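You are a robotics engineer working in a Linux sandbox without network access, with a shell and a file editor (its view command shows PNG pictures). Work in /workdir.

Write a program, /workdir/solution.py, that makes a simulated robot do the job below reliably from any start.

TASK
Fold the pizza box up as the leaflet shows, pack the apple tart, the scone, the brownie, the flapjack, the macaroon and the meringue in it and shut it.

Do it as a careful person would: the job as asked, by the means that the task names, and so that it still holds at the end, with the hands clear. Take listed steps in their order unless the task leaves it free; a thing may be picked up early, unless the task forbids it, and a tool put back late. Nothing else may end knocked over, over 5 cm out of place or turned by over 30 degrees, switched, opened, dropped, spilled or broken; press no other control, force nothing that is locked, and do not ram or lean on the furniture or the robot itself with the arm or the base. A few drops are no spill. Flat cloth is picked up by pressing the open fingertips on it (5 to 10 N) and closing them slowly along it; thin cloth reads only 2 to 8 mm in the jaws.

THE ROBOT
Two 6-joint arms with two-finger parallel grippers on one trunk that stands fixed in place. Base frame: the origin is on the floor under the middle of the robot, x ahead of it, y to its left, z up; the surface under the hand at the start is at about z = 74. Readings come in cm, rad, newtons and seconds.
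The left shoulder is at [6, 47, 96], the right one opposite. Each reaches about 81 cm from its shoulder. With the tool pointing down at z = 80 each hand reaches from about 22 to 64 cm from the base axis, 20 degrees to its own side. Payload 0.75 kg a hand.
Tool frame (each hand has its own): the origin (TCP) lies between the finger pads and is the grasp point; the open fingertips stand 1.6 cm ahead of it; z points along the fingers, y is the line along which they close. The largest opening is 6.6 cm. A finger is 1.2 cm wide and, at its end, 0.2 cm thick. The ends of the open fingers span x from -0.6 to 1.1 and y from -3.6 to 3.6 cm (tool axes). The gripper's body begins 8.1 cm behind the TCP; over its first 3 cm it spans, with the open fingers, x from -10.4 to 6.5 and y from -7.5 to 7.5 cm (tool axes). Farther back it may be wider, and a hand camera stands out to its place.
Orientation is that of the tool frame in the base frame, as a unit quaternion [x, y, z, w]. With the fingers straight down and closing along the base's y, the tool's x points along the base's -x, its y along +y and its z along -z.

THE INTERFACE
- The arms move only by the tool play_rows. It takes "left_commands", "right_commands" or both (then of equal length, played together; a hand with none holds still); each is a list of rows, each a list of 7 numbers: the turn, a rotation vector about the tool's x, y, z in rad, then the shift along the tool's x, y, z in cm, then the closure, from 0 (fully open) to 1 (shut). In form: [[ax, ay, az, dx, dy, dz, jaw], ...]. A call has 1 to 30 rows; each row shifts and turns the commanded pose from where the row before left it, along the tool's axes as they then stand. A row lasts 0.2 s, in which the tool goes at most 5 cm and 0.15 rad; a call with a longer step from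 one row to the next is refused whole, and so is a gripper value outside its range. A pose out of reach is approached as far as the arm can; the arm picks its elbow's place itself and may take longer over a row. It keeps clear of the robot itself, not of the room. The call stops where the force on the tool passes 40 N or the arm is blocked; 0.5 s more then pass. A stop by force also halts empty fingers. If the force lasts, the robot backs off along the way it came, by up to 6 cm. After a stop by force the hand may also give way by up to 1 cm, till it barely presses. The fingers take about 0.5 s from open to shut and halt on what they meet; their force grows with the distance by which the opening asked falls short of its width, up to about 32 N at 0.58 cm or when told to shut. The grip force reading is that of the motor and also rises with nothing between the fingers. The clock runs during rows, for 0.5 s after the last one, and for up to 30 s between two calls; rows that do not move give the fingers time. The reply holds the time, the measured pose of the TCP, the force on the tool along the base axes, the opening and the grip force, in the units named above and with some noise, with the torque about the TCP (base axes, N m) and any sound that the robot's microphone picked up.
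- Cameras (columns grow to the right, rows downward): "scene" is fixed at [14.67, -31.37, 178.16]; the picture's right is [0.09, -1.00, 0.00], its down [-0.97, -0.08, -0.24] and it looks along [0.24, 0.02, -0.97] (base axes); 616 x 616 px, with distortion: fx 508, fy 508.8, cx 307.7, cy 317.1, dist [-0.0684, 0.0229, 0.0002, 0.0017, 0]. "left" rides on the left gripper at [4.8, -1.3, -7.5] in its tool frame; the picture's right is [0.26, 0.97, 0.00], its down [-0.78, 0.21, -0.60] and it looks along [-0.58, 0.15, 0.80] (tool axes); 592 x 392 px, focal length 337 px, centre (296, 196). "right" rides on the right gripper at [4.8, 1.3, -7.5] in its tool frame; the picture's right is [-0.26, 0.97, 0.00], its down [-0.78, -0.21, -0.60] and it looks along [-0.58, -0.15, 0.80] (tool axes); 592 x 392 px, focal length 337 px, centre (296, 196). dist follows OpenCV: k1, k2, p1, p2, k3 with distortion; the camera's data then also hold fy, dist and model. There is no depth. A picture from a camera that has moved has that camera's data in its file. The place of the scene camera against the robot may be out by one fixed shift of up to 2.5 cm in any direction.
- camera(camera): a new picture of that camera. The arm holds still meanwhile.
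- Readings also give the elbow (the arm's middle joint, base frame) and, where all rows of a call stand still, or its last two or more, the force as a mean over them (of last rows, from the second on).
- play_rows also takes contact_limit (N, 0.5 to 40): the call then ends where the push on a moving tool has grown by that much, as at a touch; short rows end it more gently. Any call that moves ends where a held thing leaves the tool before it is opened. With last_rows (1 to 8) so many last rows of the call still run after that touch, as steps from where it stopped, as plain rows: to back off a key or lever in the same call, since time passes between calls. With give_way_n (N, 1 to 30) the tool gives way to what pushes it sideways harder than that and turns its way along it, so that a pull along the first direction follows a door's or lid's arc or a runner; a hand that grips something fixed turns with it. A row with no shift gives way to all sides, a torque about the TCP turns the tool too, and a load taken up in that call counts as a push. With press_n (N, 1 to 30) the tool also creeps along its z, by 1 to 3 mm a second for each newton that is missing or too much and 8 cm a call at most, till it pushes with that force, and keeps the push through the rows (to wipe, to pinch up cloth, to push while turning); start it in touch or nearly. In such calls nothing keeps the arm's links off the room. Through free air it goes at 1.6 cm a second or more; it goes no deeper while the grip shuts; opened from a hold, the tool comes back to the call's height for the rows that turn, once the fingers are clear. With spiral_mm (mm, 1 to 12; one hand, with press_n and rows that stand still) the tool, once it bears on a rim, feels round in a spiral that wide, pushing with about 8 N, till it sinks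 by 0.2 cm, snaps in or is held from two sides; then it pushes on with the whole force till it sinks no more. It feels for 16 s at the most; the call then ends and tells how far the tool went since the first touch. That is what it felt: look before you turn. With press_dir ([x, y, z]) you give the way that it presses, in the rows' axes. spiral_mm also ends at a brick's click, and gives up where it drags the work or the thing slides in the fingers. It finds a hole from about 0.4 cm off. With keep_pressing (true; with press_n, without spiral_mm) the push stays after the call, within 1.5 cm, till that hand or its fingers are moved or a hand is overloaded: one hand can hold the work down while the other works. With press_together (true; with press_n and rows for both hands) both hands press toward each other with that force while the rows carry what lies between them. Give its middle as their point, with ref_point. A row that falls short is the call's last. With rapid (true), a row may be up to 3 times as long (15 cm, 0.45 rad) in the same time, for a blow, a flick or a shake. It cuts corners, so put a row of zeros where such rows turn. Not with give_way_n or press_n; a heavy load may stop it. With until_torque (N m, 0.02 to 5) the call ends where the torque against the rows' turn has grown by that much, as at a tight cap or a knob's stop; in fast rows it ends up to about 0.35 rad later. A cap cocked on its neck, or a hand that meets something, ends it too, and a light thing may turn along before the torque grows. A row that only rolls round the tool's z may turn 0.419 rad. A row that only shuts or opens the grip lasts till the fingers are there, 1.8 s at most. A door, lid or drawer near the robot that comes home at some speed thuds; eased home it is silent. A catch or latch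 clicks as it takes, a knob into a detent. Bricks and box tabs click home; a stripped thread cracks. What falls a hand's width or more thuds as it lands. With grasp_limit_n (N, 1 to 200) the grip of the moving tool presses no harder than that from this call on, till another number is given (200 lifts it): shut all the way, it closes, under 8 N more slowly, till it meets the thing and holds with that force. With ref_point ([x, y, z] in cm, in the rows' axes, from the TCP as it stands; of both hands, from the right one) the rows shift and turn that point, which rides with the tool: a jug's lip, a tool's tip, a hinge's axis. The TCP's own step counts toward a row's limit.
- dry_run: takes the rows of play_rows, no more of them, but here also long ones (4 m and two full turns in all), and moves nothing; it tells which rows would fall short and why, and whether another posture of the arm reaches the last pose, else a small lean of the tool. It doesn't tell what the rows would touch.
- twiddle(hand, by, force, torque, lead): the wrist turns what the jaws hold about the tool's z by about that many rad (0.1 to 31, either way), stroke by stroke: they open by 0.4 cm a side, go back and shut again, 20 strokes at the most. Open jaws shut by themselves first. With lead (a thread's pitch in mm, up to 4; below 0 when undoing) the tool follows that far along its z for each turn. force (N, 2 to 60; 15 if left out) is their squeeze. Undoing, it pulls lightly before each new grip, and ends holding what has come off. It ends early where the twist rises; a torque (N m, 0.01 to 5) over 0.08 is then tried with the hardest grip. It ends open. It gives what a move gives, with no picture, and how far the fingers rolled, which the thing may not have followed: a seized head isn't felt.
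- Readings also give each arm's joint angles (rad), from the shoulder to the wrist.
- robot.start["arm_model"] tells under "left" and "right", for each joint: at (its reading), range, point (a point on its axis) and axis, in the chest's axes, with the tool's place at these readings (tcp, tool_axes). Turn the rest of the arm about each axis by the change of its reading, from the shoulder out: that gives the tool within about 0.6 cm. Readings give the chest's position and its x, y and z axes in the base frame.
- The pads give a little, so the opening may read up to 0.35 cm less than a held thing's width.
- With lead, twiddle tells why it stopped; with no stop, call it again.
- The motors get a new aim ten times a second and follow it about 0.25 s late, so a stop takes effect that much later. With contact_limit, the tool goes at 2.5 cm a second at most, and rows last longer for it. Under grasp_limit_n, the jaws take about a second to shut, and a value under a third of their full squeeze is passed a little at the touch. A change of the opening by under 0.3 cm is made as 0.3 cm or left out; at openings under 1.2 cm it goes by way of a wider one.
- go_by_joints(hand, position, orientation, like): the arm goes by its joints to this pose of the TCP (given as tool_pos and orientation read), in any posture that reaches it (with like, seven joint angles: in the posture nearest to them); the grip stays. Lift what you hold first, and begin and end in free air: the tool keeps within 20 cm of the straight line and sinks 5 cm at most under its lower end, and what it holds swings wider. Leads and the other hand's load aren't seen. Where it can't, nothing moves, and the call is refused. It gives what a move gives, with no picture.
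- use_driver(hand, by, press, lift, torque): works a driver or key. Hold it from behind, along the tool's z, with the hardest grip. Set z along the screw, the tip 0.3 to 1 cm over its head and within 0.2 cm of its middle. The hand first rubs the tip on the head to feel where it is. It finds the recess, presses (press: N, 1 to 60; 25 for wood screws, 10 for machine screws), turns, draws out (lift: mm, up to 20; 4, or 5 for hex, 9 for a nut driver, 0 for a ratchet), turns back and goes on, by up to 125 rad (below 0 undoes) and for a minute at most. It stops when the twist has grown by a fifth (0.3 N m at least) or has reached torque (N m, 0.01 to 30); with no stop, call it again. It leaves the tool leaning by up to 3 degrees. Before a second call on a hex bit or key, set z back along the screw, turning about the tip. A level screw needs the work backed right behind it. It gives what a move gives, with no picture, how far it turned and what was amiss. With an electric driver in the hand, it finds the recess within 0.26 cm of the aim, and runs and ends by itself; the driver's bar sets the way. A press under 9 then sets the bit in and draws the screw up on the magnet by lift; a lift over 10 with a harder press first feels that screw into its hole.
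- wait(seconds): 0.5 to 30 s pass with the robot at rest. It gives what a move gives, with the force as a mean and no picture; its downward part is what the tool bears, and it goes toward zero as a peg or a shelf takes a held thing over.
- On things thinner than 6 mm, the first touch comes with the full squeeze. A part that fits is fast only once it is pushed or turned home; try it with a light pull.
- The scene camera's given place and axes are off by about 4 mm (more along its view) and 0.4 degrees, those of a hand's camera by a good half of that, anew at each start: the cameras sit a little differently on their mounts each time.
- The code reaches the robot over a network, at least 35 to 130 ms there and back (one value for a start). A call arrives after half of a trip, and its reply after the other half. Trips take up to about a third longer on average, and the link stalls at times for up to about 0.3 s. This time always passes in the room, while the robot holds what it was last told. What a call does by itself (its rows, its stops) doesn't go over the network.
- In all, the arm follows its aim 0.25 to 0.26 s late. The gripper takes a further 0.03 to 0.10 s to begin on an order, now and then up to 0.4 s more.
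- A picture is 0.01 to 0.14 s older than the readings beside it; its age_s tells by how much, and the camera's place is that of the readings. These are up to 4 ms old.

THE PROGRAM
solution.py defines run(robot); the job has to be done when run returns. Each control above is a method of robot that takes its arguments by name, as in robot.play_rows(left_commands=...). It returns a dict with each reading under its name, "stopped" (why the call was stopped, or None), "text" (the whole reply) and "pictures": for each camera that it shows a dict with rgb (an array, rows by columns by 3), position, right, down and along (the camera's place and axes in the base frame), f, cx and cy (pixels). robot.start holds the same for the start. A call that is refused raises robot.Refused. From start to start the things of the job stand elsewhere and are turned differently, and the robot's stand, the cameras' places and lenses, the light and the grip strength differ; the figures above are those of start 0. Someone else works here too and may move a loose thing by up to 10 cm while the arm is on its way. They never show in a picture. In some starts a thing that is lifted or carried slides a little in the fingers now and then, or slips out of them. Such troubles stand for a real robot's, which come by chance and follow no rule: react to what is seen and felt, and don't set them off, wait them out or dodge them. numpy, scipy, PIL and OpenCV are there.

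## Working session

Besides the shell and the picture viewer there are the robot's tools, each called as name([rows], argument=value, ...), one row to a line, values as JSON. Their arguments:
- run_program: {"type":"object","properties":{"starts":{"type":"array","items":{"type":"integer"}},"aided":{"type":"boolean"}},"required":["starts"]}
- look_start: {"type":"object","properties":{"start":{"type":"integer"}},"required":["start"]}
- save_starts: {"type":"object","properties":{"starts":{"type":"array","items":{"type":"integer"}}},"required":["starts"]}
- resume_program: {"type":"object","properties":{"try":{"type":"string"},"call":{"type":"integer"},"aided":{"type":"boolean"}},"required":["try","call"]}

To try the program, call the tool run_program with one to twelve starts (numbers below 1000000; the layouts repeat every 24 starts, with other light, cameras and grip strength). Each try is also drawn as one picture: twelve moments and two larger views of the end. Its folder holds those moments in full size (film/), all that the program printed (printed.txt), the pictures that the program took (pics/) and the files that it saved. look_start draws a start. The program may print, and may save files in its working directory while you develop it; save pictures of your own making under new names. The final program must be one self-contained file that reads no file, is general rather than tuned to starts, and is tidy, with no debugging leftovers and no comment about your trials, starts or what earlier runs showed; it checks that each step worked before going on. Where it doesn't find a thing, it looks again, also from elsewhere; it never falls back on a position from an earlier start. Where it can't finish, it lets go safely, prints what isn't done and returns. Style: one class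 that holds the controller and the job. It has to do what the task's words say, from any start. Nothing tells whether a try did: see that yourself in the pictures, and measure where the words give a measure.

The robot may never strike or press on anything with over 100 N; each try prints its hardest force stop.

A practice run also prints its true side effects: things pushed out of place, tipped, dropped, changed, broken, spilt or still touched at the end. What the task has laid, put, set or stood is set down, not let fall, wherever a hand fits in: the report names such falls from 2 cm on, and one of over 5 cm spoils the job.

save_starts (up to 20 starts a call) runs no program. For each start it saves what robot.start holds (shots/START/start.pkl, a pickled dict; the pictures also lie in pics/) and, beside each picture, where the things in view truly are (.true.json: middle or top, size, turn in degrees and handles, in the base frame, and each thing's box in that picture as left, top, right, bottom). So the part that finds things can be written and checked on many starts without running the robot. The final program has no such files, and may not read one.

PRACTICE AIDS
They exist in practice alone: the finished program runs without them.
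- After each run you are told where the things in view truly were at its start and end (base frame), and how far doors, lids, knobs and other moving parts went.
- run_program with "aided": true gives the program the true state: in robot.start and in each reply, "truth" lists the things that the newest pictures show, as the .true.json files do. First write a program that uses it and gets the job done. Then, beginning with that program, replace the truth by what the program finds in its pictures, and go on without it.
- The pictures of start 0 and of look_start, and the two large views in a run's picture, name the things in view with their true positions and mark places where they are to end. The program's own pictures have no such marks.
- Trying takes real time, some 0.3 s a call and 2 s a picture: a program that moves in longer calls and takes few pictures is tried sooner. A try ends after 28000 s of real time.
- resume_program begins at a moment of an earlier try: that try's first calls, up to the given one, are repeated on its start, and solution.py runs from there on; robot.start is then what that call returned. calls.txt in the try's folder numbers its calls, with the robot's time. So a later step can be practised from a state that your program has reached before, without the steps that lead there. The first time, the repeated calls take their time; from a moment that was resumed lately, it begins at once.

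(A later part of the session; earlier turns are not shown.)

View /workdir/tmp/m0.png

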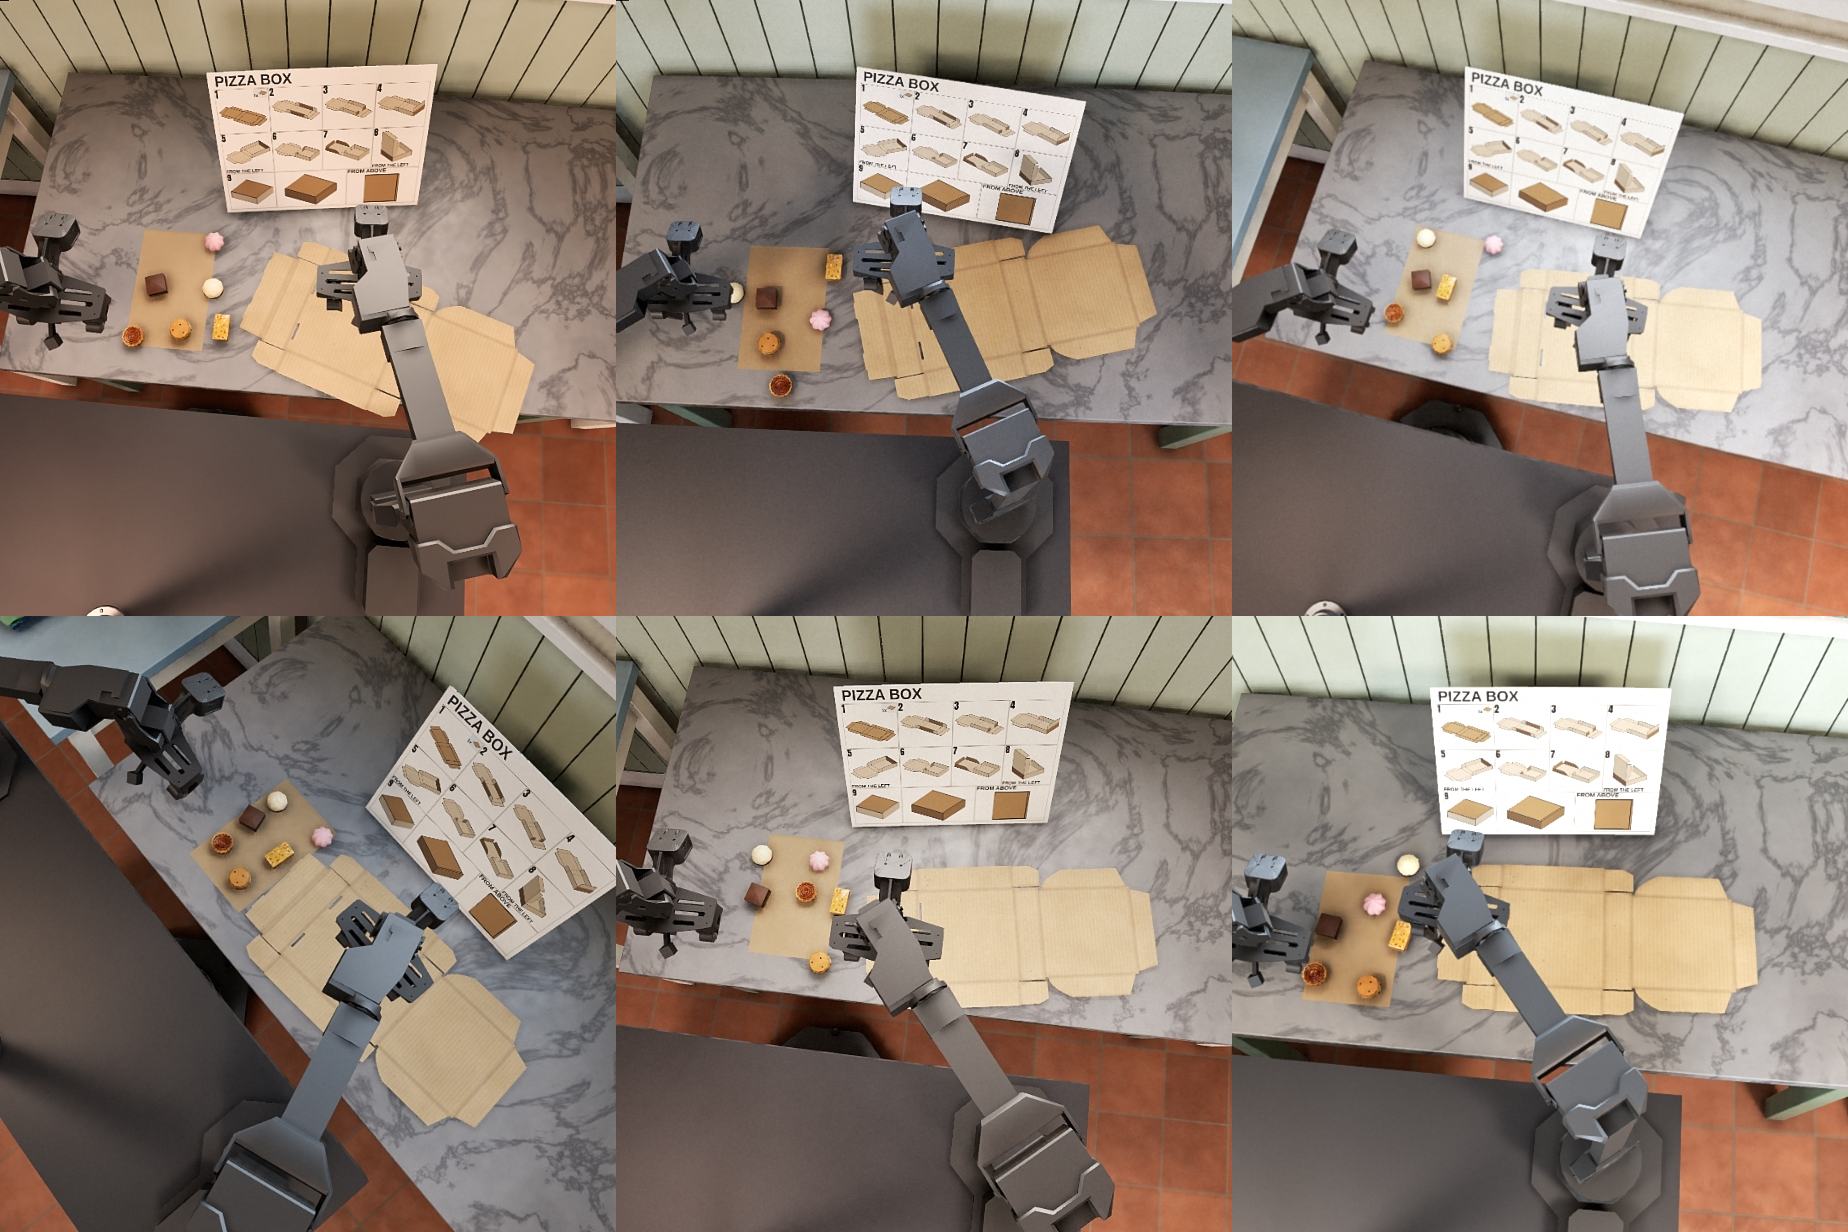

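View /workdir/tmp/m1.png

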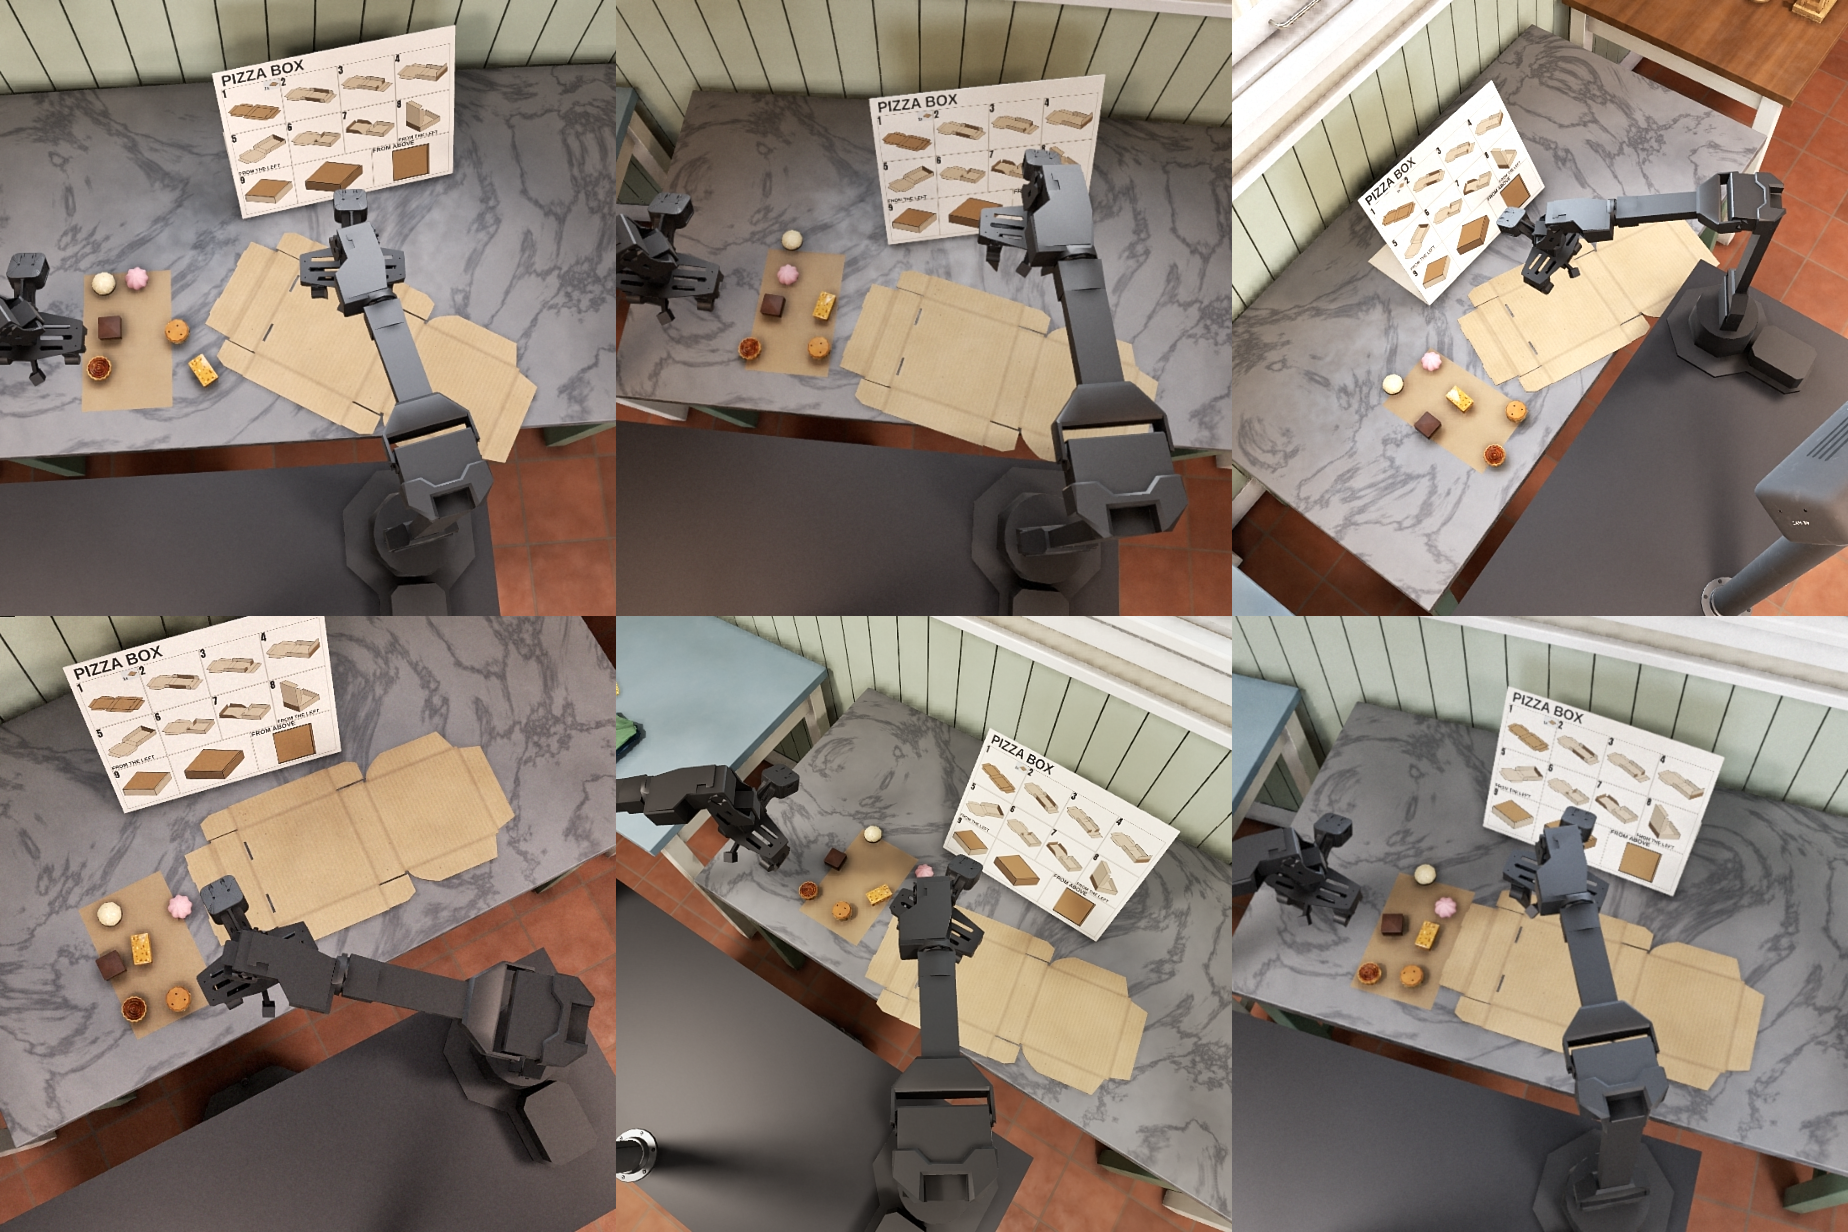

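```bash
cd /workdir; python3 -c "
import json,pickle,numpy as np
for s in range(24):
    t=json.load(open(f'shots/{s}/pics/000_scene.true.json'))['things']
    d=pickle.load(open(f'shots/{s}/start.pkl','rb'))
    b=[x for x in t if x['name']=='pizza box']
    print(s,[(x['centre'],x['size'],x['yaw']) for x in b], 'cam',d['pictures']['scene']['position'],d['pictures']['scene']['f'],d['pictures']['scene']['rgb'].shape,d['pictures']['left']['f'],'L',d['left_tool_pos'],'R',d['right_tool_pos'], d['chest position'])
    print('    ',[(x['name'][:5],x['centre'][:2],x['size']) for x in t if not x['name'].startswith('pizza')])
" | cut -c1-400
python3 -c "
import json,numpy as np
P={}
for s in range(24):
  for c in ['scene','left','right']:
    t=json.load(open(f'/workdir/shots/{s}/pics/000_{c}.true.json'))['things']
    if c=='scene': b=[x for x in t if x['name']=='pizza box'][0]
    a=np.radians(b['yaw']);R=np.array([[np.cos(a),np.sin(a)],[-np.sin(a),np.cos(a)]])
    for x in t:
        if 'pivot' in x:
            P.setdefault(x['name'],[]).append(np.r_[R@(np.array(x['centre'][:2])-b['centre'][:2]),R@(np.array(x['pivot'][:2])-b['centre'][:2]),R@np.array(x['axis'][:2]),x['shut_open']])
for k,v in P.items(): print(k,len(v),np.round(np.mean(v,0),2),np.round(np.std(v,0),2))
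"
```

```text
0 [([38.3, -37.9, 74.1], [19.3, 20.3, 0.3], 162.0)] cam [ 14.67 -31.37 178.16] 508.0 (616, 616, 3) 337.1 L [28.58, 3.79, 104.8] R [36.15, -38.44, 98.61] [-0.0, 0.01, 96.0]
     [('apple', [32.2, 6.3], [4.6, 4.6, 1.8]), ('scone', [34.4, -3.4], [4.3, 4.3, 2.5]), ('brown', [43.6, 3.1], [4.0, 4.0, 2.1]), ('flapj', [35.6, -11.9], [5.2, 3.0, 1.9]), ('macar', [44.0, -8.9], [4.2, 4.2, 2.5]), ('merin', [54.5, -7.8], [4.2, 4.2, 2.5])]
1 [([43.0, -40.9, 74.1], [19.3, 20.3, 0.3], -166.0)] cam [  3.55 -35.13 216.82] 737.0 (616, 616, 3) 337.1 L [34.96, 4.18, 98.2] R [38.65, -29.76, 104.65] [-0.02, -0.0, 95.98]
     [('apple', [27.2, -6.0], [4.6, 4.6, 1.8]), ('scone', [35.5, -2.9], [4.3, 4.3, 2.5]), ('brown', [44.8, -1.5], [4.0, 4.0, 2.1]), ('flapj', [51.9, -14.7], [5.2, 3.0, 1.9]), ('macar', [45.9, 5.6], [4.2, 4.2, 2.5]), ('merin', [41.0, -12.7], [4.2, 4.2, 2.5])]
2 [([44.9, -35.6, 74.1], [19.3, 20.3, 0.3], -172.0)] cam [ 27.59 -28.55 180.6 ] 488.7 (616, 616, 3) 337.1 L [34.46, 7.11, 97.72] R [42.93, -34.49, 99.04] [0.01, -0.01, 95.99]
     [('apple', [40.2, 7.0], [4.6, 4.6, 1.8]), ('scone', [36.0, -5.4], [4.3, 4.3, 2.5]), ('brown', [48.9, 3.2], [4.0, 4.0, 2.1]), ('flapj', [48.5, -2.8], [5.2, 3.0, 1.9]), ('macar', [58.7, 5.1], [4.2, 4.2, 2.5]), ('merin', [60.7, -10.4], [4.2, 4.2, 2.5])]
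3 [([42.2, -29.1, 74.1], [19.3, 20.3, 0.3], -175.0)] cam [ 23.1  -37.41 175.76] 525.9 (616, 616, 3) 337.1 L [34.41, 7.62, 102.81] R [39.65, -33.92, 97.77] [-0.02, 0.01, 96.01]
     [('apple', [36.9, 5.0], [4.6, 4.6, 1.8]), ('scone', [35.0, -3.2], [4.3, 4.3, 2.5]), ('brown', [45.0, 5.3], [4.0, 4.0, 2.1]), ('flapj', [44.2, -4.5], [5.2, 3.0, 1.9]), ('macar', [51.4, 5.2], [4.2, 4.2, 2.5]), ('merin', [53.5, -7.0], [4.2, 4.2, 2.5])]
4 [([44.1, -36.4, 74.1], [19.3, 20.3, 0.3], -171.0)] cam [ 20.34 -30.58 180.72] 524.3 (616, 616, 3) 337.1 L [34.46, 7.45, 100.84] R [34.41, -23.65, 101.95] [0.01, -0.0, 96.01]
     [('apple', [49.2, -2.2], [4.6, 4.6, 1.8]), ('scone', [34.9, -7.3], [4.3, 4.3, 2.5]), ('brown', [47.3, 7.9], [4.0, 4.0, 2.1]), ('flapj', [48.0, -9.4], [5.2, 3.0, 1.9]), ('macar', [56.3, 8.9], [4.2, 4.2, 2.5]), ('merin', [56.4, -3.6], [4.2, 4.2, 2.5])]
5 [([46.6, -36.6, 74.1], [19.3, 20.3, 0.3], -177.0)] cam [ -3.33 -36.74 210.85] 768.6 (616, 616, 3) 337.1 L [28.63, 3.39, 104.64] R [34.93, -22.91, 103.55] [0.01, 0.01, 96.0]
     [('apple', [35.1, 6.3], [4.6, 4.6, 1.8]), ('scone', [33.6, -4.1], [4.3, 4.3, 2.5]), ('brown', [44.7, 5.3], [4.0, 4.0, 2.1]), ('flapj', [44.0, -8.6], [5.2, 3.0, 1.9]), ('macar', [58.8, -7.7], [4.2, 4.2, 2.5]), ('merin', [50.1, -2.5], [4.2, 4.2, 2.5])]
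6 [([42.9, -36.9, 74.1], [19.3, 20.3, 0.3], 150.0)] cam [  5.81 -31.31 210.6 ] 768.7 (616, 616, 3) 337.1 L [34.72, 5.87, 101.15] R [42.67, -39.62, 97.89] [-0.0, -0.0, 96.01]
     [('apple', [38.0, 4.8], [4.6, 4.6, 1.8]), ('scone', [44.1, -9.5], [4.3, 4.3, 2.5]), ('brown', [45.4, 2.9], [4.0, 4.0, 2.1]), ('flapj', [36.5, -14.1], [5.2, 3.0, 1.9]), ('macar', [54.4, 4.3], [4.2, 4.2, 2.5]), ('merin', [55.0, -1.9], [4.2, 4.2, 2.5])]
7 [([36.7, -32.5, 74.1], [19.3, 20.3, 0.3], 166.0)] cam [  9.18 -28.62 174.65] 529.5 (616, 616, 3) 337.1 L [34.18, 8.68, 100.78] R [44.03, -40.17, 102.82] [-0.01, 0.02, 96.0]
     [('apple', [34.5, 7.5], [4.6, 4.6, 1.8]), ('scone', [35.8, -6.1], [4.3, 4.3, 2.5]), ('brown', [43.7, 4.6], [4.0, 4.0, 2.1]), ('flapj', [44.4, -5.8], [5.2, 3.0, 1.9]), ('macar', [58.6, 3.4], [4.2, 4.2, 2.5]), ('merin', [50.7, 2.9], [4.2, 4.2, 2.5]), ('leafl', [73.4, -35.3], [42.0, 19.3, 26.5])]
8 [([38.6, -36.4, 74.1], [19.3, 20.3, 0.3], 154.0)] cam [ -6.46  36.14 224.97] 774.6 (616, 616, 3) 337.1 L [39.13, 61.0, 93.22] R [36.72, -30.94, 97.91] [0.0, -0.01, 96.01]
     [('apple', [30.4, -1.1], [4.6, 4.6, 1.8]), ('scone', [32.3, -11.2], [4.3, 4.3, 2.5]), ('brown', [45.4, 1.5], [4.0, 4.0, 2.1]), ('flapj', [43.5, -6.8], [5.2, 3.0, 1.9]), ('macar', [57.4, -1.6], [4.2, 4.2, 2.5]), ('merin', [54.1, -10.4], [4.2, 4.2, 2.5]), ('folde', [40.5, 81.1], [18.0, 19.9, 2.0]), ('folde', [41.1, 81.7], [18.0, 19.9, 2.0])]
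9 [([51.5, -33.4, 74.1], [19.3, 20.3, 0.3], 176.0)] cam [ 18.88 -14.09 204.41] 735.1 (616, 616, 3) 337.1 L [35.8, 67.33, 96.76] R [31.45, -16.14, 104.84] [0.01, -0.01, 95.98]
     [('apple', [40.4, 6.2], [4.6, 4.6, 1.8]), ('scone', [38.5, -1.5], [4.3, 4.3, 2.5]), ('brown', [49.2, 6.7], [4.0, 4.0, 2.1]), ('flapj', [49.5, 0.7], [5.2, 3.0, 1.9]), ('macar', [58.0, 3.3], [4.2, 4.2, 2.5]), ('merin', [53.5, -8.6], [4.2, 4.2, 2.5]), ('folde', [45.6, 86.1], [18.0, 19.9, 2.0]), ('folde', [46.1, 86.6], [18.0, 19.9, 2.0])]
10 [([42.9, -32.9, 74.1], [19.3, 20.3, 0.3], -171.0)] cam [ 12.14 -40.65 176.3 ] 478.1 (616, 616, 3) 337.1 L [34.48, 7.38, 101.76] R [38.09, -26.75, 97.18] [-0.01, 0.03, 96.02]
     [('apple', [40.4, 8.7], [4.6, 4.6, 1.8]), ('scone', [40.4, -1.0], [4.3, 4.3, 2.5]), ('brown', [50.5, 8.3], [4.0, 4.0, 2.1]), ('flapj', [48.3, -5.8], [5.2, 3.0, 1.9]), ('macar', [61.3, 4.9], [4.2, 4.2, 2.5]), ('merin', [58.9, -11.4], [4.2, 4.2, 2.5])]
11 [([44.4, -28.7, 74.1], [19.3, 20.3, 0.3], 179.0)] cam [ -5.37 -39.57 202.83] 725.5 (616, 616, 3) 337.1 L [34.3, 8.08, 98.6] R [43.23, -27.83, 102.34] [0.0, 0.02, 96.01]
     [('apple', [33.6, 5.2], [4.6, 4.6, 1.8]), ('scone', [35.4, -2.8], [4.3, 4.3, 2.5]), ('brown', [44.5, 4.8], [4.0, 4.0, 2.1]), ('flapj', [44.2, -2.6], [5.2, 3.0, 1.9]), ('macar', [57.2, 2.8], [4.2, 4.2, 2.5]), ('merin', [51.3, -3.8], [4.2, 4.2, 2.5])]
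12 [([39.7, -32.8, 74.1], [19.3, 20.3, 0.3], 150.0)] cam [  7.96 -67.32 204.23] 696.0 (616, 616, 3) 337.1 L [28.82, 0.94, 104.67] R [34.89, -32.45, 103.15] [-0.0, -0.01, 95.99]
     [('apple', [34.0, 2.1], [4.6, 4.6, 1.8]), ('scone', [35.3, -5.8], [4.3, 4.3, 2.5]), ('brown', [43.1, -2.2], [4.0, 4.0, 2.1]), ('flapj', [43.5, -8.8], [5.2, 3.0, 1.9]), ('macar', [53.0, -1.2], [4.2, 4.2, 2.5]), ('merin', [55.0, -11.3], [4.2, 4.2, 2.5])]
13 [([51.7, -33.1, 74.1], [19.3, 20.3, 0.3], 176.0)] cam [  0.47 -37.81 208.13] 701.5 (616, 616, 3) 337.1 L [34.98, 4.37, 102.83] R [44.52, -33.75, 100.15] [-0.01, 0.01, 96.0]
     [('apple', [41.9, 6.1], [4.6, 4.6, 1.8]), ('scone', [36.2, -5.8], [4.3, 4.3, 2.5]), ('brown', [49.6, 3.5], [4.0, 4.0, 2.1]), ('flapj', [49.2, -7.0], [5.2, 3.0, 1.9]), ('macar', [60.5, 4.2], [4.2, 4.2, 2.5]), ('merin', [57.9, -2.8], [4.2, 4.2, 2.5])]
14 [([47.8, -35.1, 74.1], [19.3, 20.3, 0.3], -164.0)] cam [ 24.29 -45.28 183.93] 513.1 (616, 616, 3) 337.1 L [28.35, 5.54, 106.98] R [43.09, -37.2, 106.94] [-0.01, 0.01, 96.01]
     [('apple', [41.2, 5.9], [4.6, 4.6, 1.8]), ('scone', [36.2, -5.0], [4.3, 4.3, 2.5]), ('brown', [48.0, 4.8], [4.0, 4.0, 2.1]), ('flapj', [56.2, -12.4], [5.2, 3.0, 1.9]), ('macar', [46.6, -2.7], [4.2, 4.2, 2.5]), ('merin', [56.5, -5.8], [4.2, 4.2, 2.5])]
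15 [([41.3, -33.8, 74.1], [19.3, 20.3, 0.3], 156.0)] cam [ 24.83 -40.8  179.13] 573.8 (616, 616, 3) 337.1 L [34.56, 7.01, 101.72] R [41.68, -35.8, 100.79] [0.01, -0.0, 96.0]
     [('apple', [36.2, 3.8], [4.6, 4.6, 1.8]), ('scone', [34.1, -7.5], [4.3, 4.3, 2.5]), ('brown', [43.7, 1.0], [4.0, 4.0, 2.1]), ('flapj', [43.8, -8.4], [5.2, 3.0, 1.9]), ('macar', [60.4, -5.2], [4.2, 4.2, 2.5]), ('merin', [51.4, -3.0], [4.2, 4.2, 2.5])]
16 [([51.8, -34.3, 74.1], [19.3, 20.3, 0.3], 176.0)] cam [ 34.23 -98.18 152.28] 566.5 (616, 616, 3) 337.1 L [28.39, 5.28, 106.54] R [30.93, -17.07, 107.16] [0.01, 0.0, 96.0]
     [('apple', [33.5, -2.8], [4.6, 4.6, 1.8]), ('scone', [39.8, -0.9], [4.3, 4.3, 2.5]), ('brown', [48.9, 5.7], [4.0, 4.0, 2.1]), ('flapj', [48.2, -2.0], [5.2, 3.0, 1.9]), ('macar', [59.1, 7.7], [4.2, 4.2, 2.5]), ('merin', [54.9, -8.5], [4.2, 4.2, 2.5])]
17 [([53.4, -38.0, 74.1], [19.3, 20.3, 0.3], 153.0)] cam [  8.16 -62.25 204.68] 710.2 (616, 616, 3) 337.1 L [35.11, 2.17, 98.46] R [40.23, -31.15, 106.34] [-0.01, -0.0, 96.01]
     [('apple', [48.9, -4.5], [4.6, 4.6, 1.8]), ('scone', [35.4, -3.7], [4.3, 4.3, 2.5]), ('brown', [48.5, 3.8], [4.0, 4.0, 2.1]), ('flapj', [45.9, -12.0], [5.2, 3.0, 1.9]), ('macar', [55.6, 6.7], [4.2, 4.2, 2.5]), ('merin', [56.9, -7.2], [4.2, 4.2, 2.5])]
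18 [([47.1, -32.3, 74.1], [19.3, 20.3, 0.3], 158.0)] cam [ 11.93 -13.7  169.06] 568.3 (616, 616, 3) 337.1 L [34.92, 4.89, 103.37] R [46.33, -36.23, 99.31] [0.0, -0.01, 96.0]
     [('apple', [35.6, 1.9], [4.6, 4.6, 1.8]), ('scone', [36.4, -8.1], [4.3, 4.3, 2.5]), ('brown', [44.5, 1.8], [4.0, 4.0, 2.1]), ('flapj', [44.1, -4.6], [5.2, 3.0, 1.9]), ('macar', [51.9, -1.0], [4.2, 4.2, 2.5]), ('merin', [51.3, -8.8], [4.2, 4.2, 2.5])]
19 [([47.5, -33.2, 74.1], [19.3, 20.3, 0.3], 167.0)] cam [ -5.27 -31.32 203.42] 709.3 (616, 616, 3) 337.1 L [34.17, 8.52, 99.01] R [35.43, -21.99, 106.78] [0.0, -0.01, 96.01]
     [('apple', [36.9, 6.9], [4.6, 4.6, 1.8]), ('scone', [36.8, -2.9], [4.3, 4.3, 2.5]), ('brown', [45.1, 3.5], [4.0, 4.0, 2.1]), ('flapj', [44.7, -2.3], [5.2, 3.0, 1.9]), ('macar', [52.5, 2.5], [4.2, 4.2, 2.5]), ('merin', [55.8, -6.5], [4.2, 4.2, 2.5])]
20 [([38.4, -37.1, 74.1], [19.3, 20.3, 0.3], 162.0)] cam [ 10.84 -22.28 199.05] 662.2 (616, 616, 3) 337.1 L [39.17, 61.43, 99.32] R [33.12, -25.37, 104.82] [-0.01, -0.01, 96.02]
     [('apple', [33.0, 0.5], [4.6, 4.6, 1.8]), ('scone', [36.3, -8.6], [4.3, 4.3, 2.5]), ('brown', [43.4, 0.5], [4.0, 4.0, 2.1]), ('flapj', [44.2, -7.3], [5.2, 3.0, 1.9]), ('macar', [54.7, 1.6], [4.2, 4.2, 2.5]), ('merin', [55.1, -9.8], [4.2, 4.2, 2.5]), ('folde', [40.6, 81.1], [18.0, 19.9, 2.0]), ('folde', [41.1, 81.6], [18.0, 19.9, 2.0])]
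21 [([51.6, -34.2, 74.1], [19.3, 20.3, 0.3], -176.0)] cam [ 14.34 -30.69 181.49] 572.6 (616, 616, 3) 337.1 L [34.64, 6.28, 99.52] R [36.75, -27.01, 106.39] [-0.0, 0.01, 96.01]
     [('apple', [39.5, 8.8], [4.6, 4.6, 1.8]), ('scone', [37.5, -5.3], [4.3, 4.3, 2.5]), ('brown', [48.5, 5.8], [4.0, 4.0, 2.1]), ('flapj', [49.4, -6.0], [5.2, 3.0, 1.9]), ('macar', [59.3, 2.0], [4.2, 4.2, 2.5]), ('merin', [56.2, -7.2], [4.2, 4.2, 2.5])]
22 [([42.5, -31.9, 74.1], [19.3, 20.3, 0.3], 163.0)] cam [ -7.5  -14.77 228.79] 537.9 (616, 616, 3) 337.1 L [37.08, 65.27, 95.65] R [32.96, -25.69, 105.62] [0.02, 0.01, 95.99]
     [('apple', [40.3, 5.2], [4.6, 4.6, 1.8]), ('scone', [37.2, -6.4], [4.3, 4.3, 2.5]), ('brown', [47.5, 8.1], [4.0, 4.0, 2.1]), ('flapj', [49.7, -3.9], [5.2, 3.0, 1.9]), ('macar', [59.3, 3.2], [4.2, 4.2, 2.5]), ('merin', [60.7, -3.7], [4.2, 4.2, 2.5]), ('folde', [45.6, 86.1], [18.0, 19.9, 2.0]), ('folde', [46.1, 86.6], [18.0, 19.9, 2.0])]
23 [([41.7, -35.1, 74.1], [19.3, 20.3, 0.3], 152.0)] cam [ 21.14 -68.76 209.54] 719.7 (616, 616, 3) 337.1 L [35.15, 2.77, 103.02] R [35.39, -30.78, 96.77] [-0.02, -0.0, 96.01]
     [('apple', [42.0, 11.0], [4.6, 4.6, 1.8]), ('scone', [32.5, -9.0], [4.3, 4.3, 2.5]), ('brown', [43.1, 2.2], [4.0, 4.0, 2.1]), ('flapj', [43.7, -5.0], [5.2, 3.0, 1.9]), ('macar', [61.8, -6.1], [4.2, 4.2, 2.5]), ('merin', [52.9, -10.7], [4.2, 4.2, 2.5])]
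pizza box right side 69 [ 1.215e+01 -2.000e-02  9.640e+00 -2.000e-02 -0.000e+00 -1.000e+00
  9.000e+01  0.000e+00] [0.04 0.08 0.04 0.07 0.01 0.   0.   0.  ]
pizza box back wall 51 [-2.000e-02  1.265e+01 -2.000e-02  1.016e+01  1.000e+00  0.000e+00
  9.000e+01  0.000e+00] [0.08 0.04 0.07 0.04 0.   0.01 0.   0.  ]
pizza box left side 51 [-1.217e+01 -1.000e-02 -9.670e+00 -0.000e+00 -0.000e+00  1.000e+00
  9.000e+01  0.000e+00] [0.05 0.07 0.04 0.07 0.01 0.   0.   0.  ]
pizza box front wall 72 [-1.000e-02 -1.268e+01 -1.000e-02 -1.017e+01 -1.000e+00  0.000e+00
  9.000e+01  0.000e+00] [0.07 0.04 0.06 0.05 0.   0.01 0.   0.  ]
pizza box right back ear 54 [12.13 12.62 12.21  9.82  1.   -0.   90.    0.  ] [0.09 0.08 0.07 0.08 0.   0.01 0.   0.  ]
pizza box wall top 69 [-0.000e+00 -1.553e+01 -2.000e-02 -1.517e+01 -1.000e+00  0.000e+00
  9.000e+01  0.000e+00] [0.09 0.04 0.07 0.04 0.   0.01 0.   0.  ]
pizza box right front ear 63 [ 12.13 -12.76  12.21  -9.83  -1.     0.    90.     0.  ] [0.07 0.08 0.06 0.08 0.   0.01 0.   0.  ]
pizza box left back ear 21 [-12.15  12.63 -12.24   9.79   1.    -0.    90.     0.  ] [0.07 0.05 0.08 0.05 0.   0.01 0.   0.  ]
pizza box inner wall 51 [-1.000e-02 -1.831e+01 -2.000e-02 -1.584e+01 -1.000e+00  0.000e+00
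  9.000e+01  0.000e+00] [0.08 0.04 0.07 0.05 0.   0.01 0.   0.  ]
pizza box left front ear 33 [-12.15 -12.75 -12.21  -9.81  -1.     0.    90.     0.  ] [0.08 0.07 0.06 0.08 0.   0.01 0.   0.  ]
pizza box left lid wing 3 [-11.31  25.11  -9.37  24.77  -0.     1.    90.     0.  ] [0. 0. 0. 0. 0. 0. 0. 0.]
pizza box lid 3 [-0.13 24.91 -0.09 15.23  1.    0.   90.    0.  ] [0. 0. 0. 0. 0. 0. 0. 0.]
pizza box right lid wing 3 [11.17 25.22  9.11 24.85  0.   -1.   90.    0.  ] [0. 0. 0. 0. 0. 0. 0. 0.]
```

```bash
cd /workdir; python3 -c "
from PIL import Image
im=Image.open('shots/9/pics/000_scene.png').crop((50,0,360,210)).resize((1550,1050),Image.LANCZOS); im.save('tmp/leaf.png')
"
```

```text
(no output)
```

View /workdir/tmp/leaf.png

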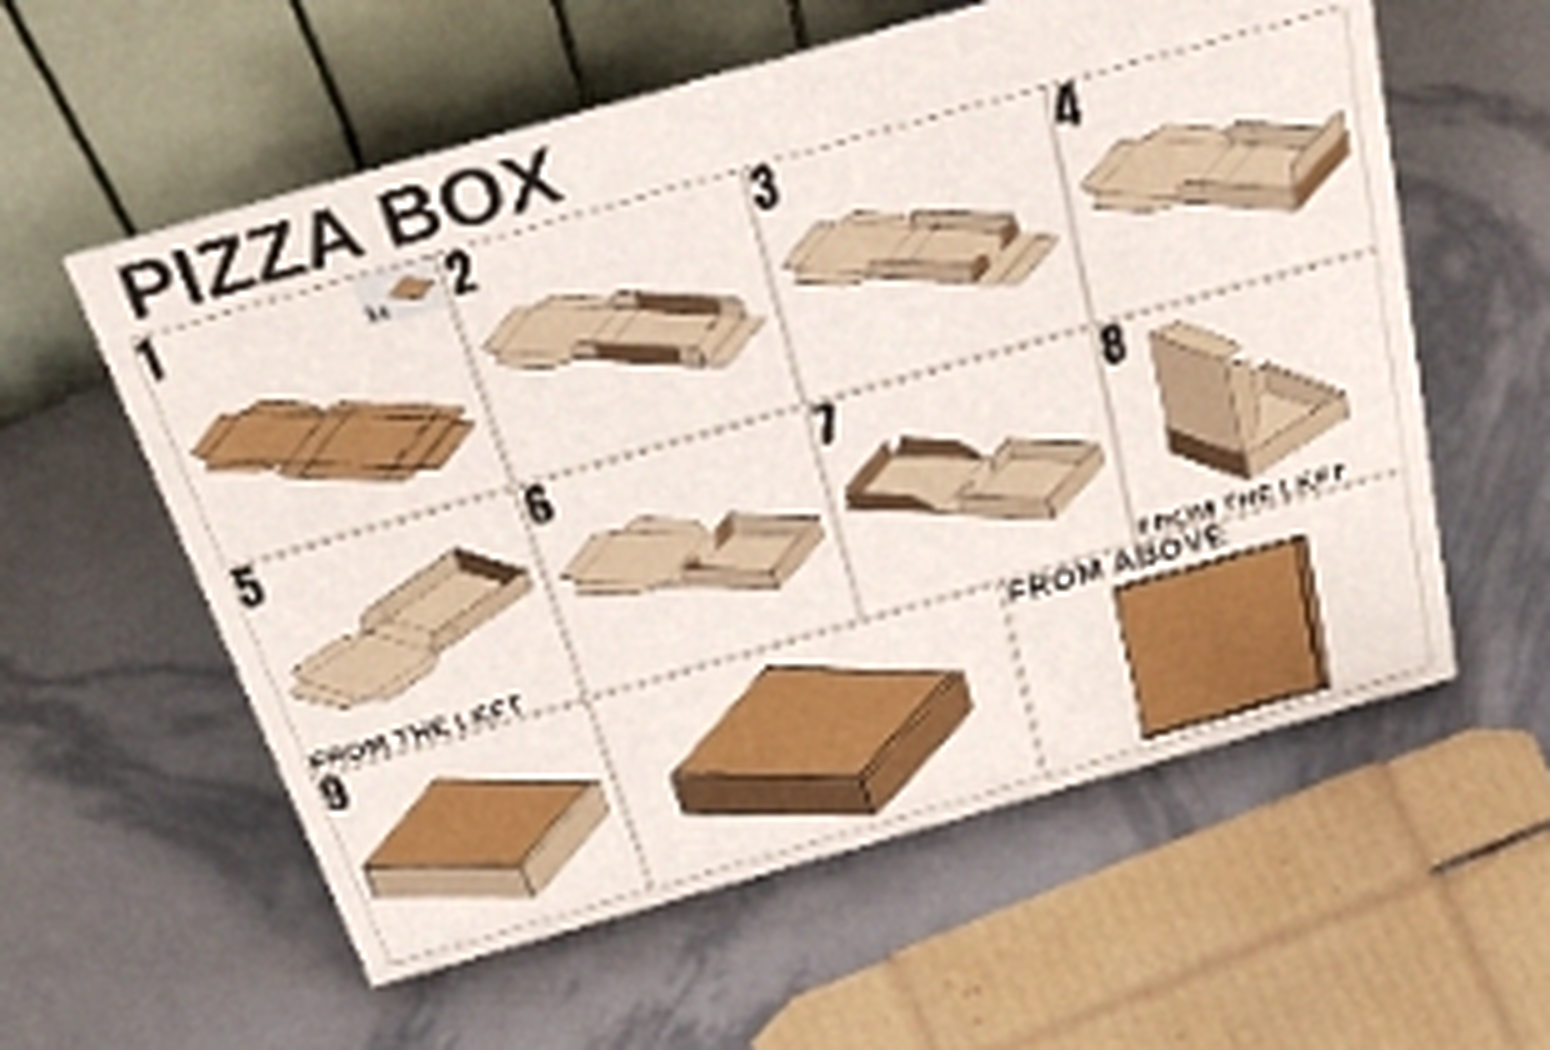

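```bash
mkdir -p /workdir/dev; cd /workdir; cat > dev/lib0.py <<'EOF'
import numpy as np, time, pickle, math
from scipy.spatial.transform import Rotation as Rot
np.set_printoptions(precision=2, suppress=True, linewidth=200)
def unit(v):
    v=np.asarray(v,float); return v/np.linalg.norm(v)
def rv(v): return Rot.from_rotvec(np.asarray(v,float)).as_matrix()
def rz(deg): return rv([0,0,math.radians(deg)])
DOWN=np.diag([-1.,1,-1])
class Dev:
    def __init__(s,robot):
        s.robot=robot; s.last=robot.start; s.jaw={'left':0.,'right':0.}
        s.truth={}
        s.note(robot.start)
    def note(s,r):
        if 'right_tool_pos' in r: s.last=r
        t=r.get('truth')
        if t:
            if isinstance(t,dict): t=t.get('things',t)
            for x in t: s.truth[x['name']]=x
        return r
    def pose(s,h='right'):
        return np.array(s.last[h+'_tool_pos'],float), Rot.from_quat(s.last[h+'_orientation']).as_matrix()
    def rows(s,p0,R0,p1,R1,j0,j1,step=3.,turn=.12):
        w=Rot.from_matrix(R0.T@R1).as_rotvec()
        n=max(1,int(math.ceil(max(np.linalg.norm(p1-p0)/step,np.linalg.norm(w)/turn))))
        out=[]
        for i in range(n):
            R=R0@rv(w*i/n)
            out.append([*(w/n),*(R.T@(p1-p0)/n),j1])
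        return [[float(x) for x in r] for r in out]
    def move(s,p,R=None,h='right',jaw=None,step=3.,turn=.12,**kw):
        p0,R0=s.pose(h)
        if R is None: R=R0
        if jaw is not None: s.jaw[h]=jaw
        rows=s.rows(p0,R0,np.array(p,float),R,0,s.jaw[h],step,turn)
        for i in range(0,len(rows),30):
            r=s.note(s.robot.play_rows(**{h+'_commands':rows[i:i+30]},**kw))
        q,Q=s.pose(h)
        print('move',h,np.array(p,float),'got',q,'rot err',np.degrees(Rot.from_matrix(Q@R.T).as_rotvec()),'F',r[h+'_wrist_force'],'stop',r['stopped'],list(r.get('pictures',{})))
        return r
EOF
cat dev/lib0.py > solution.py; cat >> solution.py <<'EOF'
def run(robot):
    d=Dev(robot)
    print(robot.start.keys()); print(robot.start['truth'])
    r=d.move([40,-38,100],DOWN)
    print(r.keys()); print(r['text'])
    for i in range(3):
        r=d.note(robot.play_rows(right_commands=[[0,0,0,0,0,0,0]]*2)); print(r['right_tool_pos'],r['right_orientation'],r['right_wrist_force'],r['time'])
    # leaflet
    d.move([58,-35,100],rv([0,-0.4,0])@DOWN)
    r=d.note(robot.camera(camera='right')); print(r.keys()); print(r['text'])
    r=d.note(robot.camera(camera='scene'))
    d.move([42,-36,100],rv([0,0.5,0])@DOWN)
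    d.note(robot.camera(camera='right'))
    d.move([46,-25,88],rv([0,0.5,0])@DOWN)
    d.note(robot.camera(camera='right'))
    d.move([46,-55,92],rv([0,0.5,0])@DOWN)
    d.note(robot.camera(camera='right'))
    d.move([40,-15,100],DOWN)
    d.move([38,-2,100],DOWN@np.eye(3),h='left')
    d.note(robot.camera(camera='scene'))
    d.move([36,0,100],rv([-1.0,0,0])@rz(-90)@DOWN,h='left')
    d.note(robot.camera(camera='left'))
    d.move([40,-22,98],rz(90)@DOWN)
    d.note(robot.camera(camera='left'))
    d.move([40,-22,98],rz(90)@DOWN,jaw=1)
    d.note(robot.camera(camera='left'))
    d.note(robot.camera(camera='right'))
    d.move([40,-22,98],DOWN,jaw=1)
    d.note(robot.camera(camera='left'))
    print(d.truth)
EOF
```

```text
(no output)
```

run_program(starts=[4], aided=true)

```text
start 4: the program ran to its end; ended at 31 s after 25 calls; force stops 0; side effects: none; picture: runs/003_start4/film.png
truly, at the start (base frame, cm): pizza box middle [44.1, -36.4, 74.1], turned -171.0 degrees; apple tart middle [49.2, -2.2, 74.9], turned -101.0 degrees; pizza box inside top [44.2, -36.6, 74.3], turned -171.0 degrees; scone middle [34.9, -7.3, 75.2], turned -42.0 degrees; brownie middle [47.3, 7.9, 75.0], turned -105.0 degrees; flapjack middle [48.0, -9.4, 74.9], turned -4.0 degrees; macaroon middle [56.3, 8.9, 75.2], turned -53.0 degrees; meringue middle [56.4, -3.6, 75.2], turned -103.0 degrees; pizza box right front ear middle [30.2, -25.7, 74.1], turned to -0.0 degrees (shut 90.0, open 0.0); pizza box wall top middle [41.8, -21.1, 74.1], turned to -0.0 degrees (shut 90.0, open 0.0); pizza box front wall middle [42.2, -23.9, 74.1], turned to -0.0 degrees (shut 90.0, open 0.0); pizza box inner wall middle [41.3, -18.3, 74.1], turned to 0.0 degrees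 (shut 90.0, open 0.0); pizza box right side middle [32.1, -38.3, 74.1], turned to 0.0 degrees (shut 90.0, open 0.0); pizza box left front ear middle [54.2, -22.0, 74.1], turned to -0.0 degrees (shut 90.0, open 0.0); pizza box left side middle [56.2, -34.6, 74.1], turned to 0.0 degrees (shut 90.0, open 0.0); pizza box right back ear middle [34.1, -50.8, 74.1], turned to 0.0 degrees (shut 90.0, open 0.0)
truly, at the end (base frame, cm): pizza box middle [44.1, -36.4, 74.1], turned -171.0 degrees; apple tart middle [49.2, -2.2, 74.9], turned -101.0 degrees; pizza box inside top [44.2, -36.6, 74.3], turned -171.0 degrees; scone middle [34.9, -7.3, 75.2], turned -42.0 degrees; brownie middle [47.3, 7.9, 75.0], turned -105.0 degrees; flapjack middle [48.0, -9.4, 74.9], turned -4.0 degrees; macaroon middle [56.3, 8.9, 75.2], turned -53.0 degrees; meringue middle [56.4, -3.6, 75.2], turned -103.0 degrees; pizza box wall top middle [41.8, -21.1, 74.1], turned to -0.0 degrees (shut 90.0, open 0.0); pizza box front wall middle [42.2, -23.9, 74.1], turned to -0.0 degrees (shut 90.0, open 0.0); pizza box inner wall middle [41.3, -18.3, 74.1], turned to 0.0 degrees (shut 90.0, open 0.0); pizza box right front ear middle [30.2, -25.7, 74.1], turned to -0.0 degrees (shut 90.0, open 0.0); pizza box left front ear middle [54.2, -22.0, 74.1], turned to -0.0 degrees (shut 90.0, open 0.0); pizza box right side middle [32.1, -38.3, 74.1], turned to 0.0 degrees (shut 90.0, open 0.0); pizza box left side middle [56.2, -34.6, 74.1], turned to 0.0 degrees (shut 90.0, open 0.0); pizza box back wall middle [46.1, -49.0, 74.1], turned to -0.0 degrees (shut 90.0, open 0.0)
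truly, parts that move: pizza box right front ear turns from 90 (shut) to 0 (open) degrees: -0 at the start, -0 to -0 on the way, -0 at the end; pizza box wall top turns from 90 (shut) to 0 (open) degrees: -0 at the start, -0 to -0 on the way, -0 at the end; pizza box front wall turns from 90 (shut) to 0 (open) degrees: -0 at the start, -0 to -0 on the way, -0 at the end; pizza box inner wall turns from 90 (shut) to 0 (open) degrees: 0 at the start, 0 to 0 on the way, 0 at the end; pizza box right side turns from 90 (shut) to 0 (open) degrees: 0 at the start, 0 to 0 on the way, 0 at the end; pizza box left front ear turns from 90 (shut) to 0 (open) degrees: -0 at the start, -0 to -0 on the way, -0 at the end; pizza box left side turns from 90 (shut) to 0 (open) degrees: 0 at the start, 0 to 0 on the way, 0 at the end; pizza box right back ear turns from 90 (shut) to 0 (open) degrees: 0 at the start, 0 to 0 on the way, 0 at the end
ns', 'axis': [0.99, 0.15, 0.0], 'pivot': [41.7, -20.8, 74.1], 'now': 0.0, 'shut_open': [90.0, 0.0]}, 'pizza box right side': {'name': 'pizza box right side', 'centre': [32.1, -38.3, 74.1], 'moves': 'turns', 'axis': [-0.15, 0.99, 0.0], 'pivot': [34.6, -37.9, 74.1], 'now': 0.0, 'shut_open': [90.0, 0.0]}, 'pizza box left front ear': {'name': 'pizza box left front ear', 'centre': [54.2, -22.0, 74.1], 'handles': [[52.9, -19.9, 74.1]], 'moves': 'turns', 'axis': [0.99, 0.15, 0.0], 'pivot': [54.7, -24.9, 74.1], 'now': -0.0, 'shut_open': [90.0, 0.0]}, 'pizza box left side': {'name': 'pizza box left side', 'centre': [56.2, -34.6, 74.1], 'moves': 'turns', 'axis': [0.15, -0.99, 0.0], 'pivot': [53.7, -35.0, 74.1], 'now': 0.0, 'shut_open': [90.0, 0.0]}, 'pizza box right back ear': {'name': 'pizza box right back ear', 'centre': [34.1, -50.8, 74.1], 'handles':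 [[34.8, -52.8, 74.1]], 'moves': 'turns', 'axis': [-0.99, -0.15, 0.0], 'pivot': [33.6, -48.0, 74.1], 'now': 0.0, 'shut_open': [90.0, 0.0]}, 'pizza box back wall': {'name': 'pizza box back wall', 'centre': [46.1, -49.0, 74.1], 'moves': 'turns', 'axis': [-0.99, -0.15, 0.0], 'pivot': [45.7, -46.5, 74.1], 'now': -0.0, 'shut_open': [90.0, 0.0]}, 'leaflet': {'name': 'leaflet', 'centre': [77.3, -28.8, 87.3], 'size': [42.0, 19.3, 26.5], 'yaw': -82.0, 'tilt': 0, 'foot_top_z': [74.0, 100.5]}, 'pizza box left back ear': {'name': 'pizza box left back ear', 'centre': [58.1, -47.1, 74.1], 'handles': [[57.4, -49.3, 74.1]], 'moves': 'turns', 'axis': [-0.99, -0.15, 0.0], 'pivot': [57.7, -44.3, 74.1], 'now': 0.0, 'shut_open': [90.0, 0.0]}, 'pizza box left lid wing': {'name': 'pizza box left lid wing', 'centre': [59.0, -59.6, 74.1], 'handles': [[60.6, -60.5, 74.1]], 'moves': 'turns', 'axis': [0.15, -0.99, 0.0], 'pivot': [57.0, -59.6, 74.1], 'now': 0.0, 'shut_open': [90.0, 0.0]}, 'pizza box lid': {'name': 'pizza box lid', 'centre': [47.9, -61.0, 74.1], 'moves': 'turns', 'axis': [-0.99, -0.15, 0.0], 'pivot': [46.5, -51.4, 74.1], 'now': 0.0, 'shut_open': [90.0, 0.0]}, 'pizza box right lid wing': {'name': 'pizza box right lid wing', 'centre': [36.9, -63.0, 74.1], 'handles': [[35.7, -64.4, 74.1]], 'moves': 'turns', 'axis': [-0.15, 0.99, 0.0], 'pivot': [38.8, -62.4, 74.1], 'now': 0.0, 'shut_open': [90.0, 0.0]}, 'pizza box lid flap': {'name': 'pizza box lid flap', 'centre': [49.7, -72.5, 74.1], 'handles': [[49.9, -73.9, 74.1]], 'moves': 'turns', 'axis': [-0.99, -0.15, 0.0], 'pivot': [49.4, -70.5, 74.1], 'now': 0.0, 'shut_open': [90.0, 0.0]}}
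```

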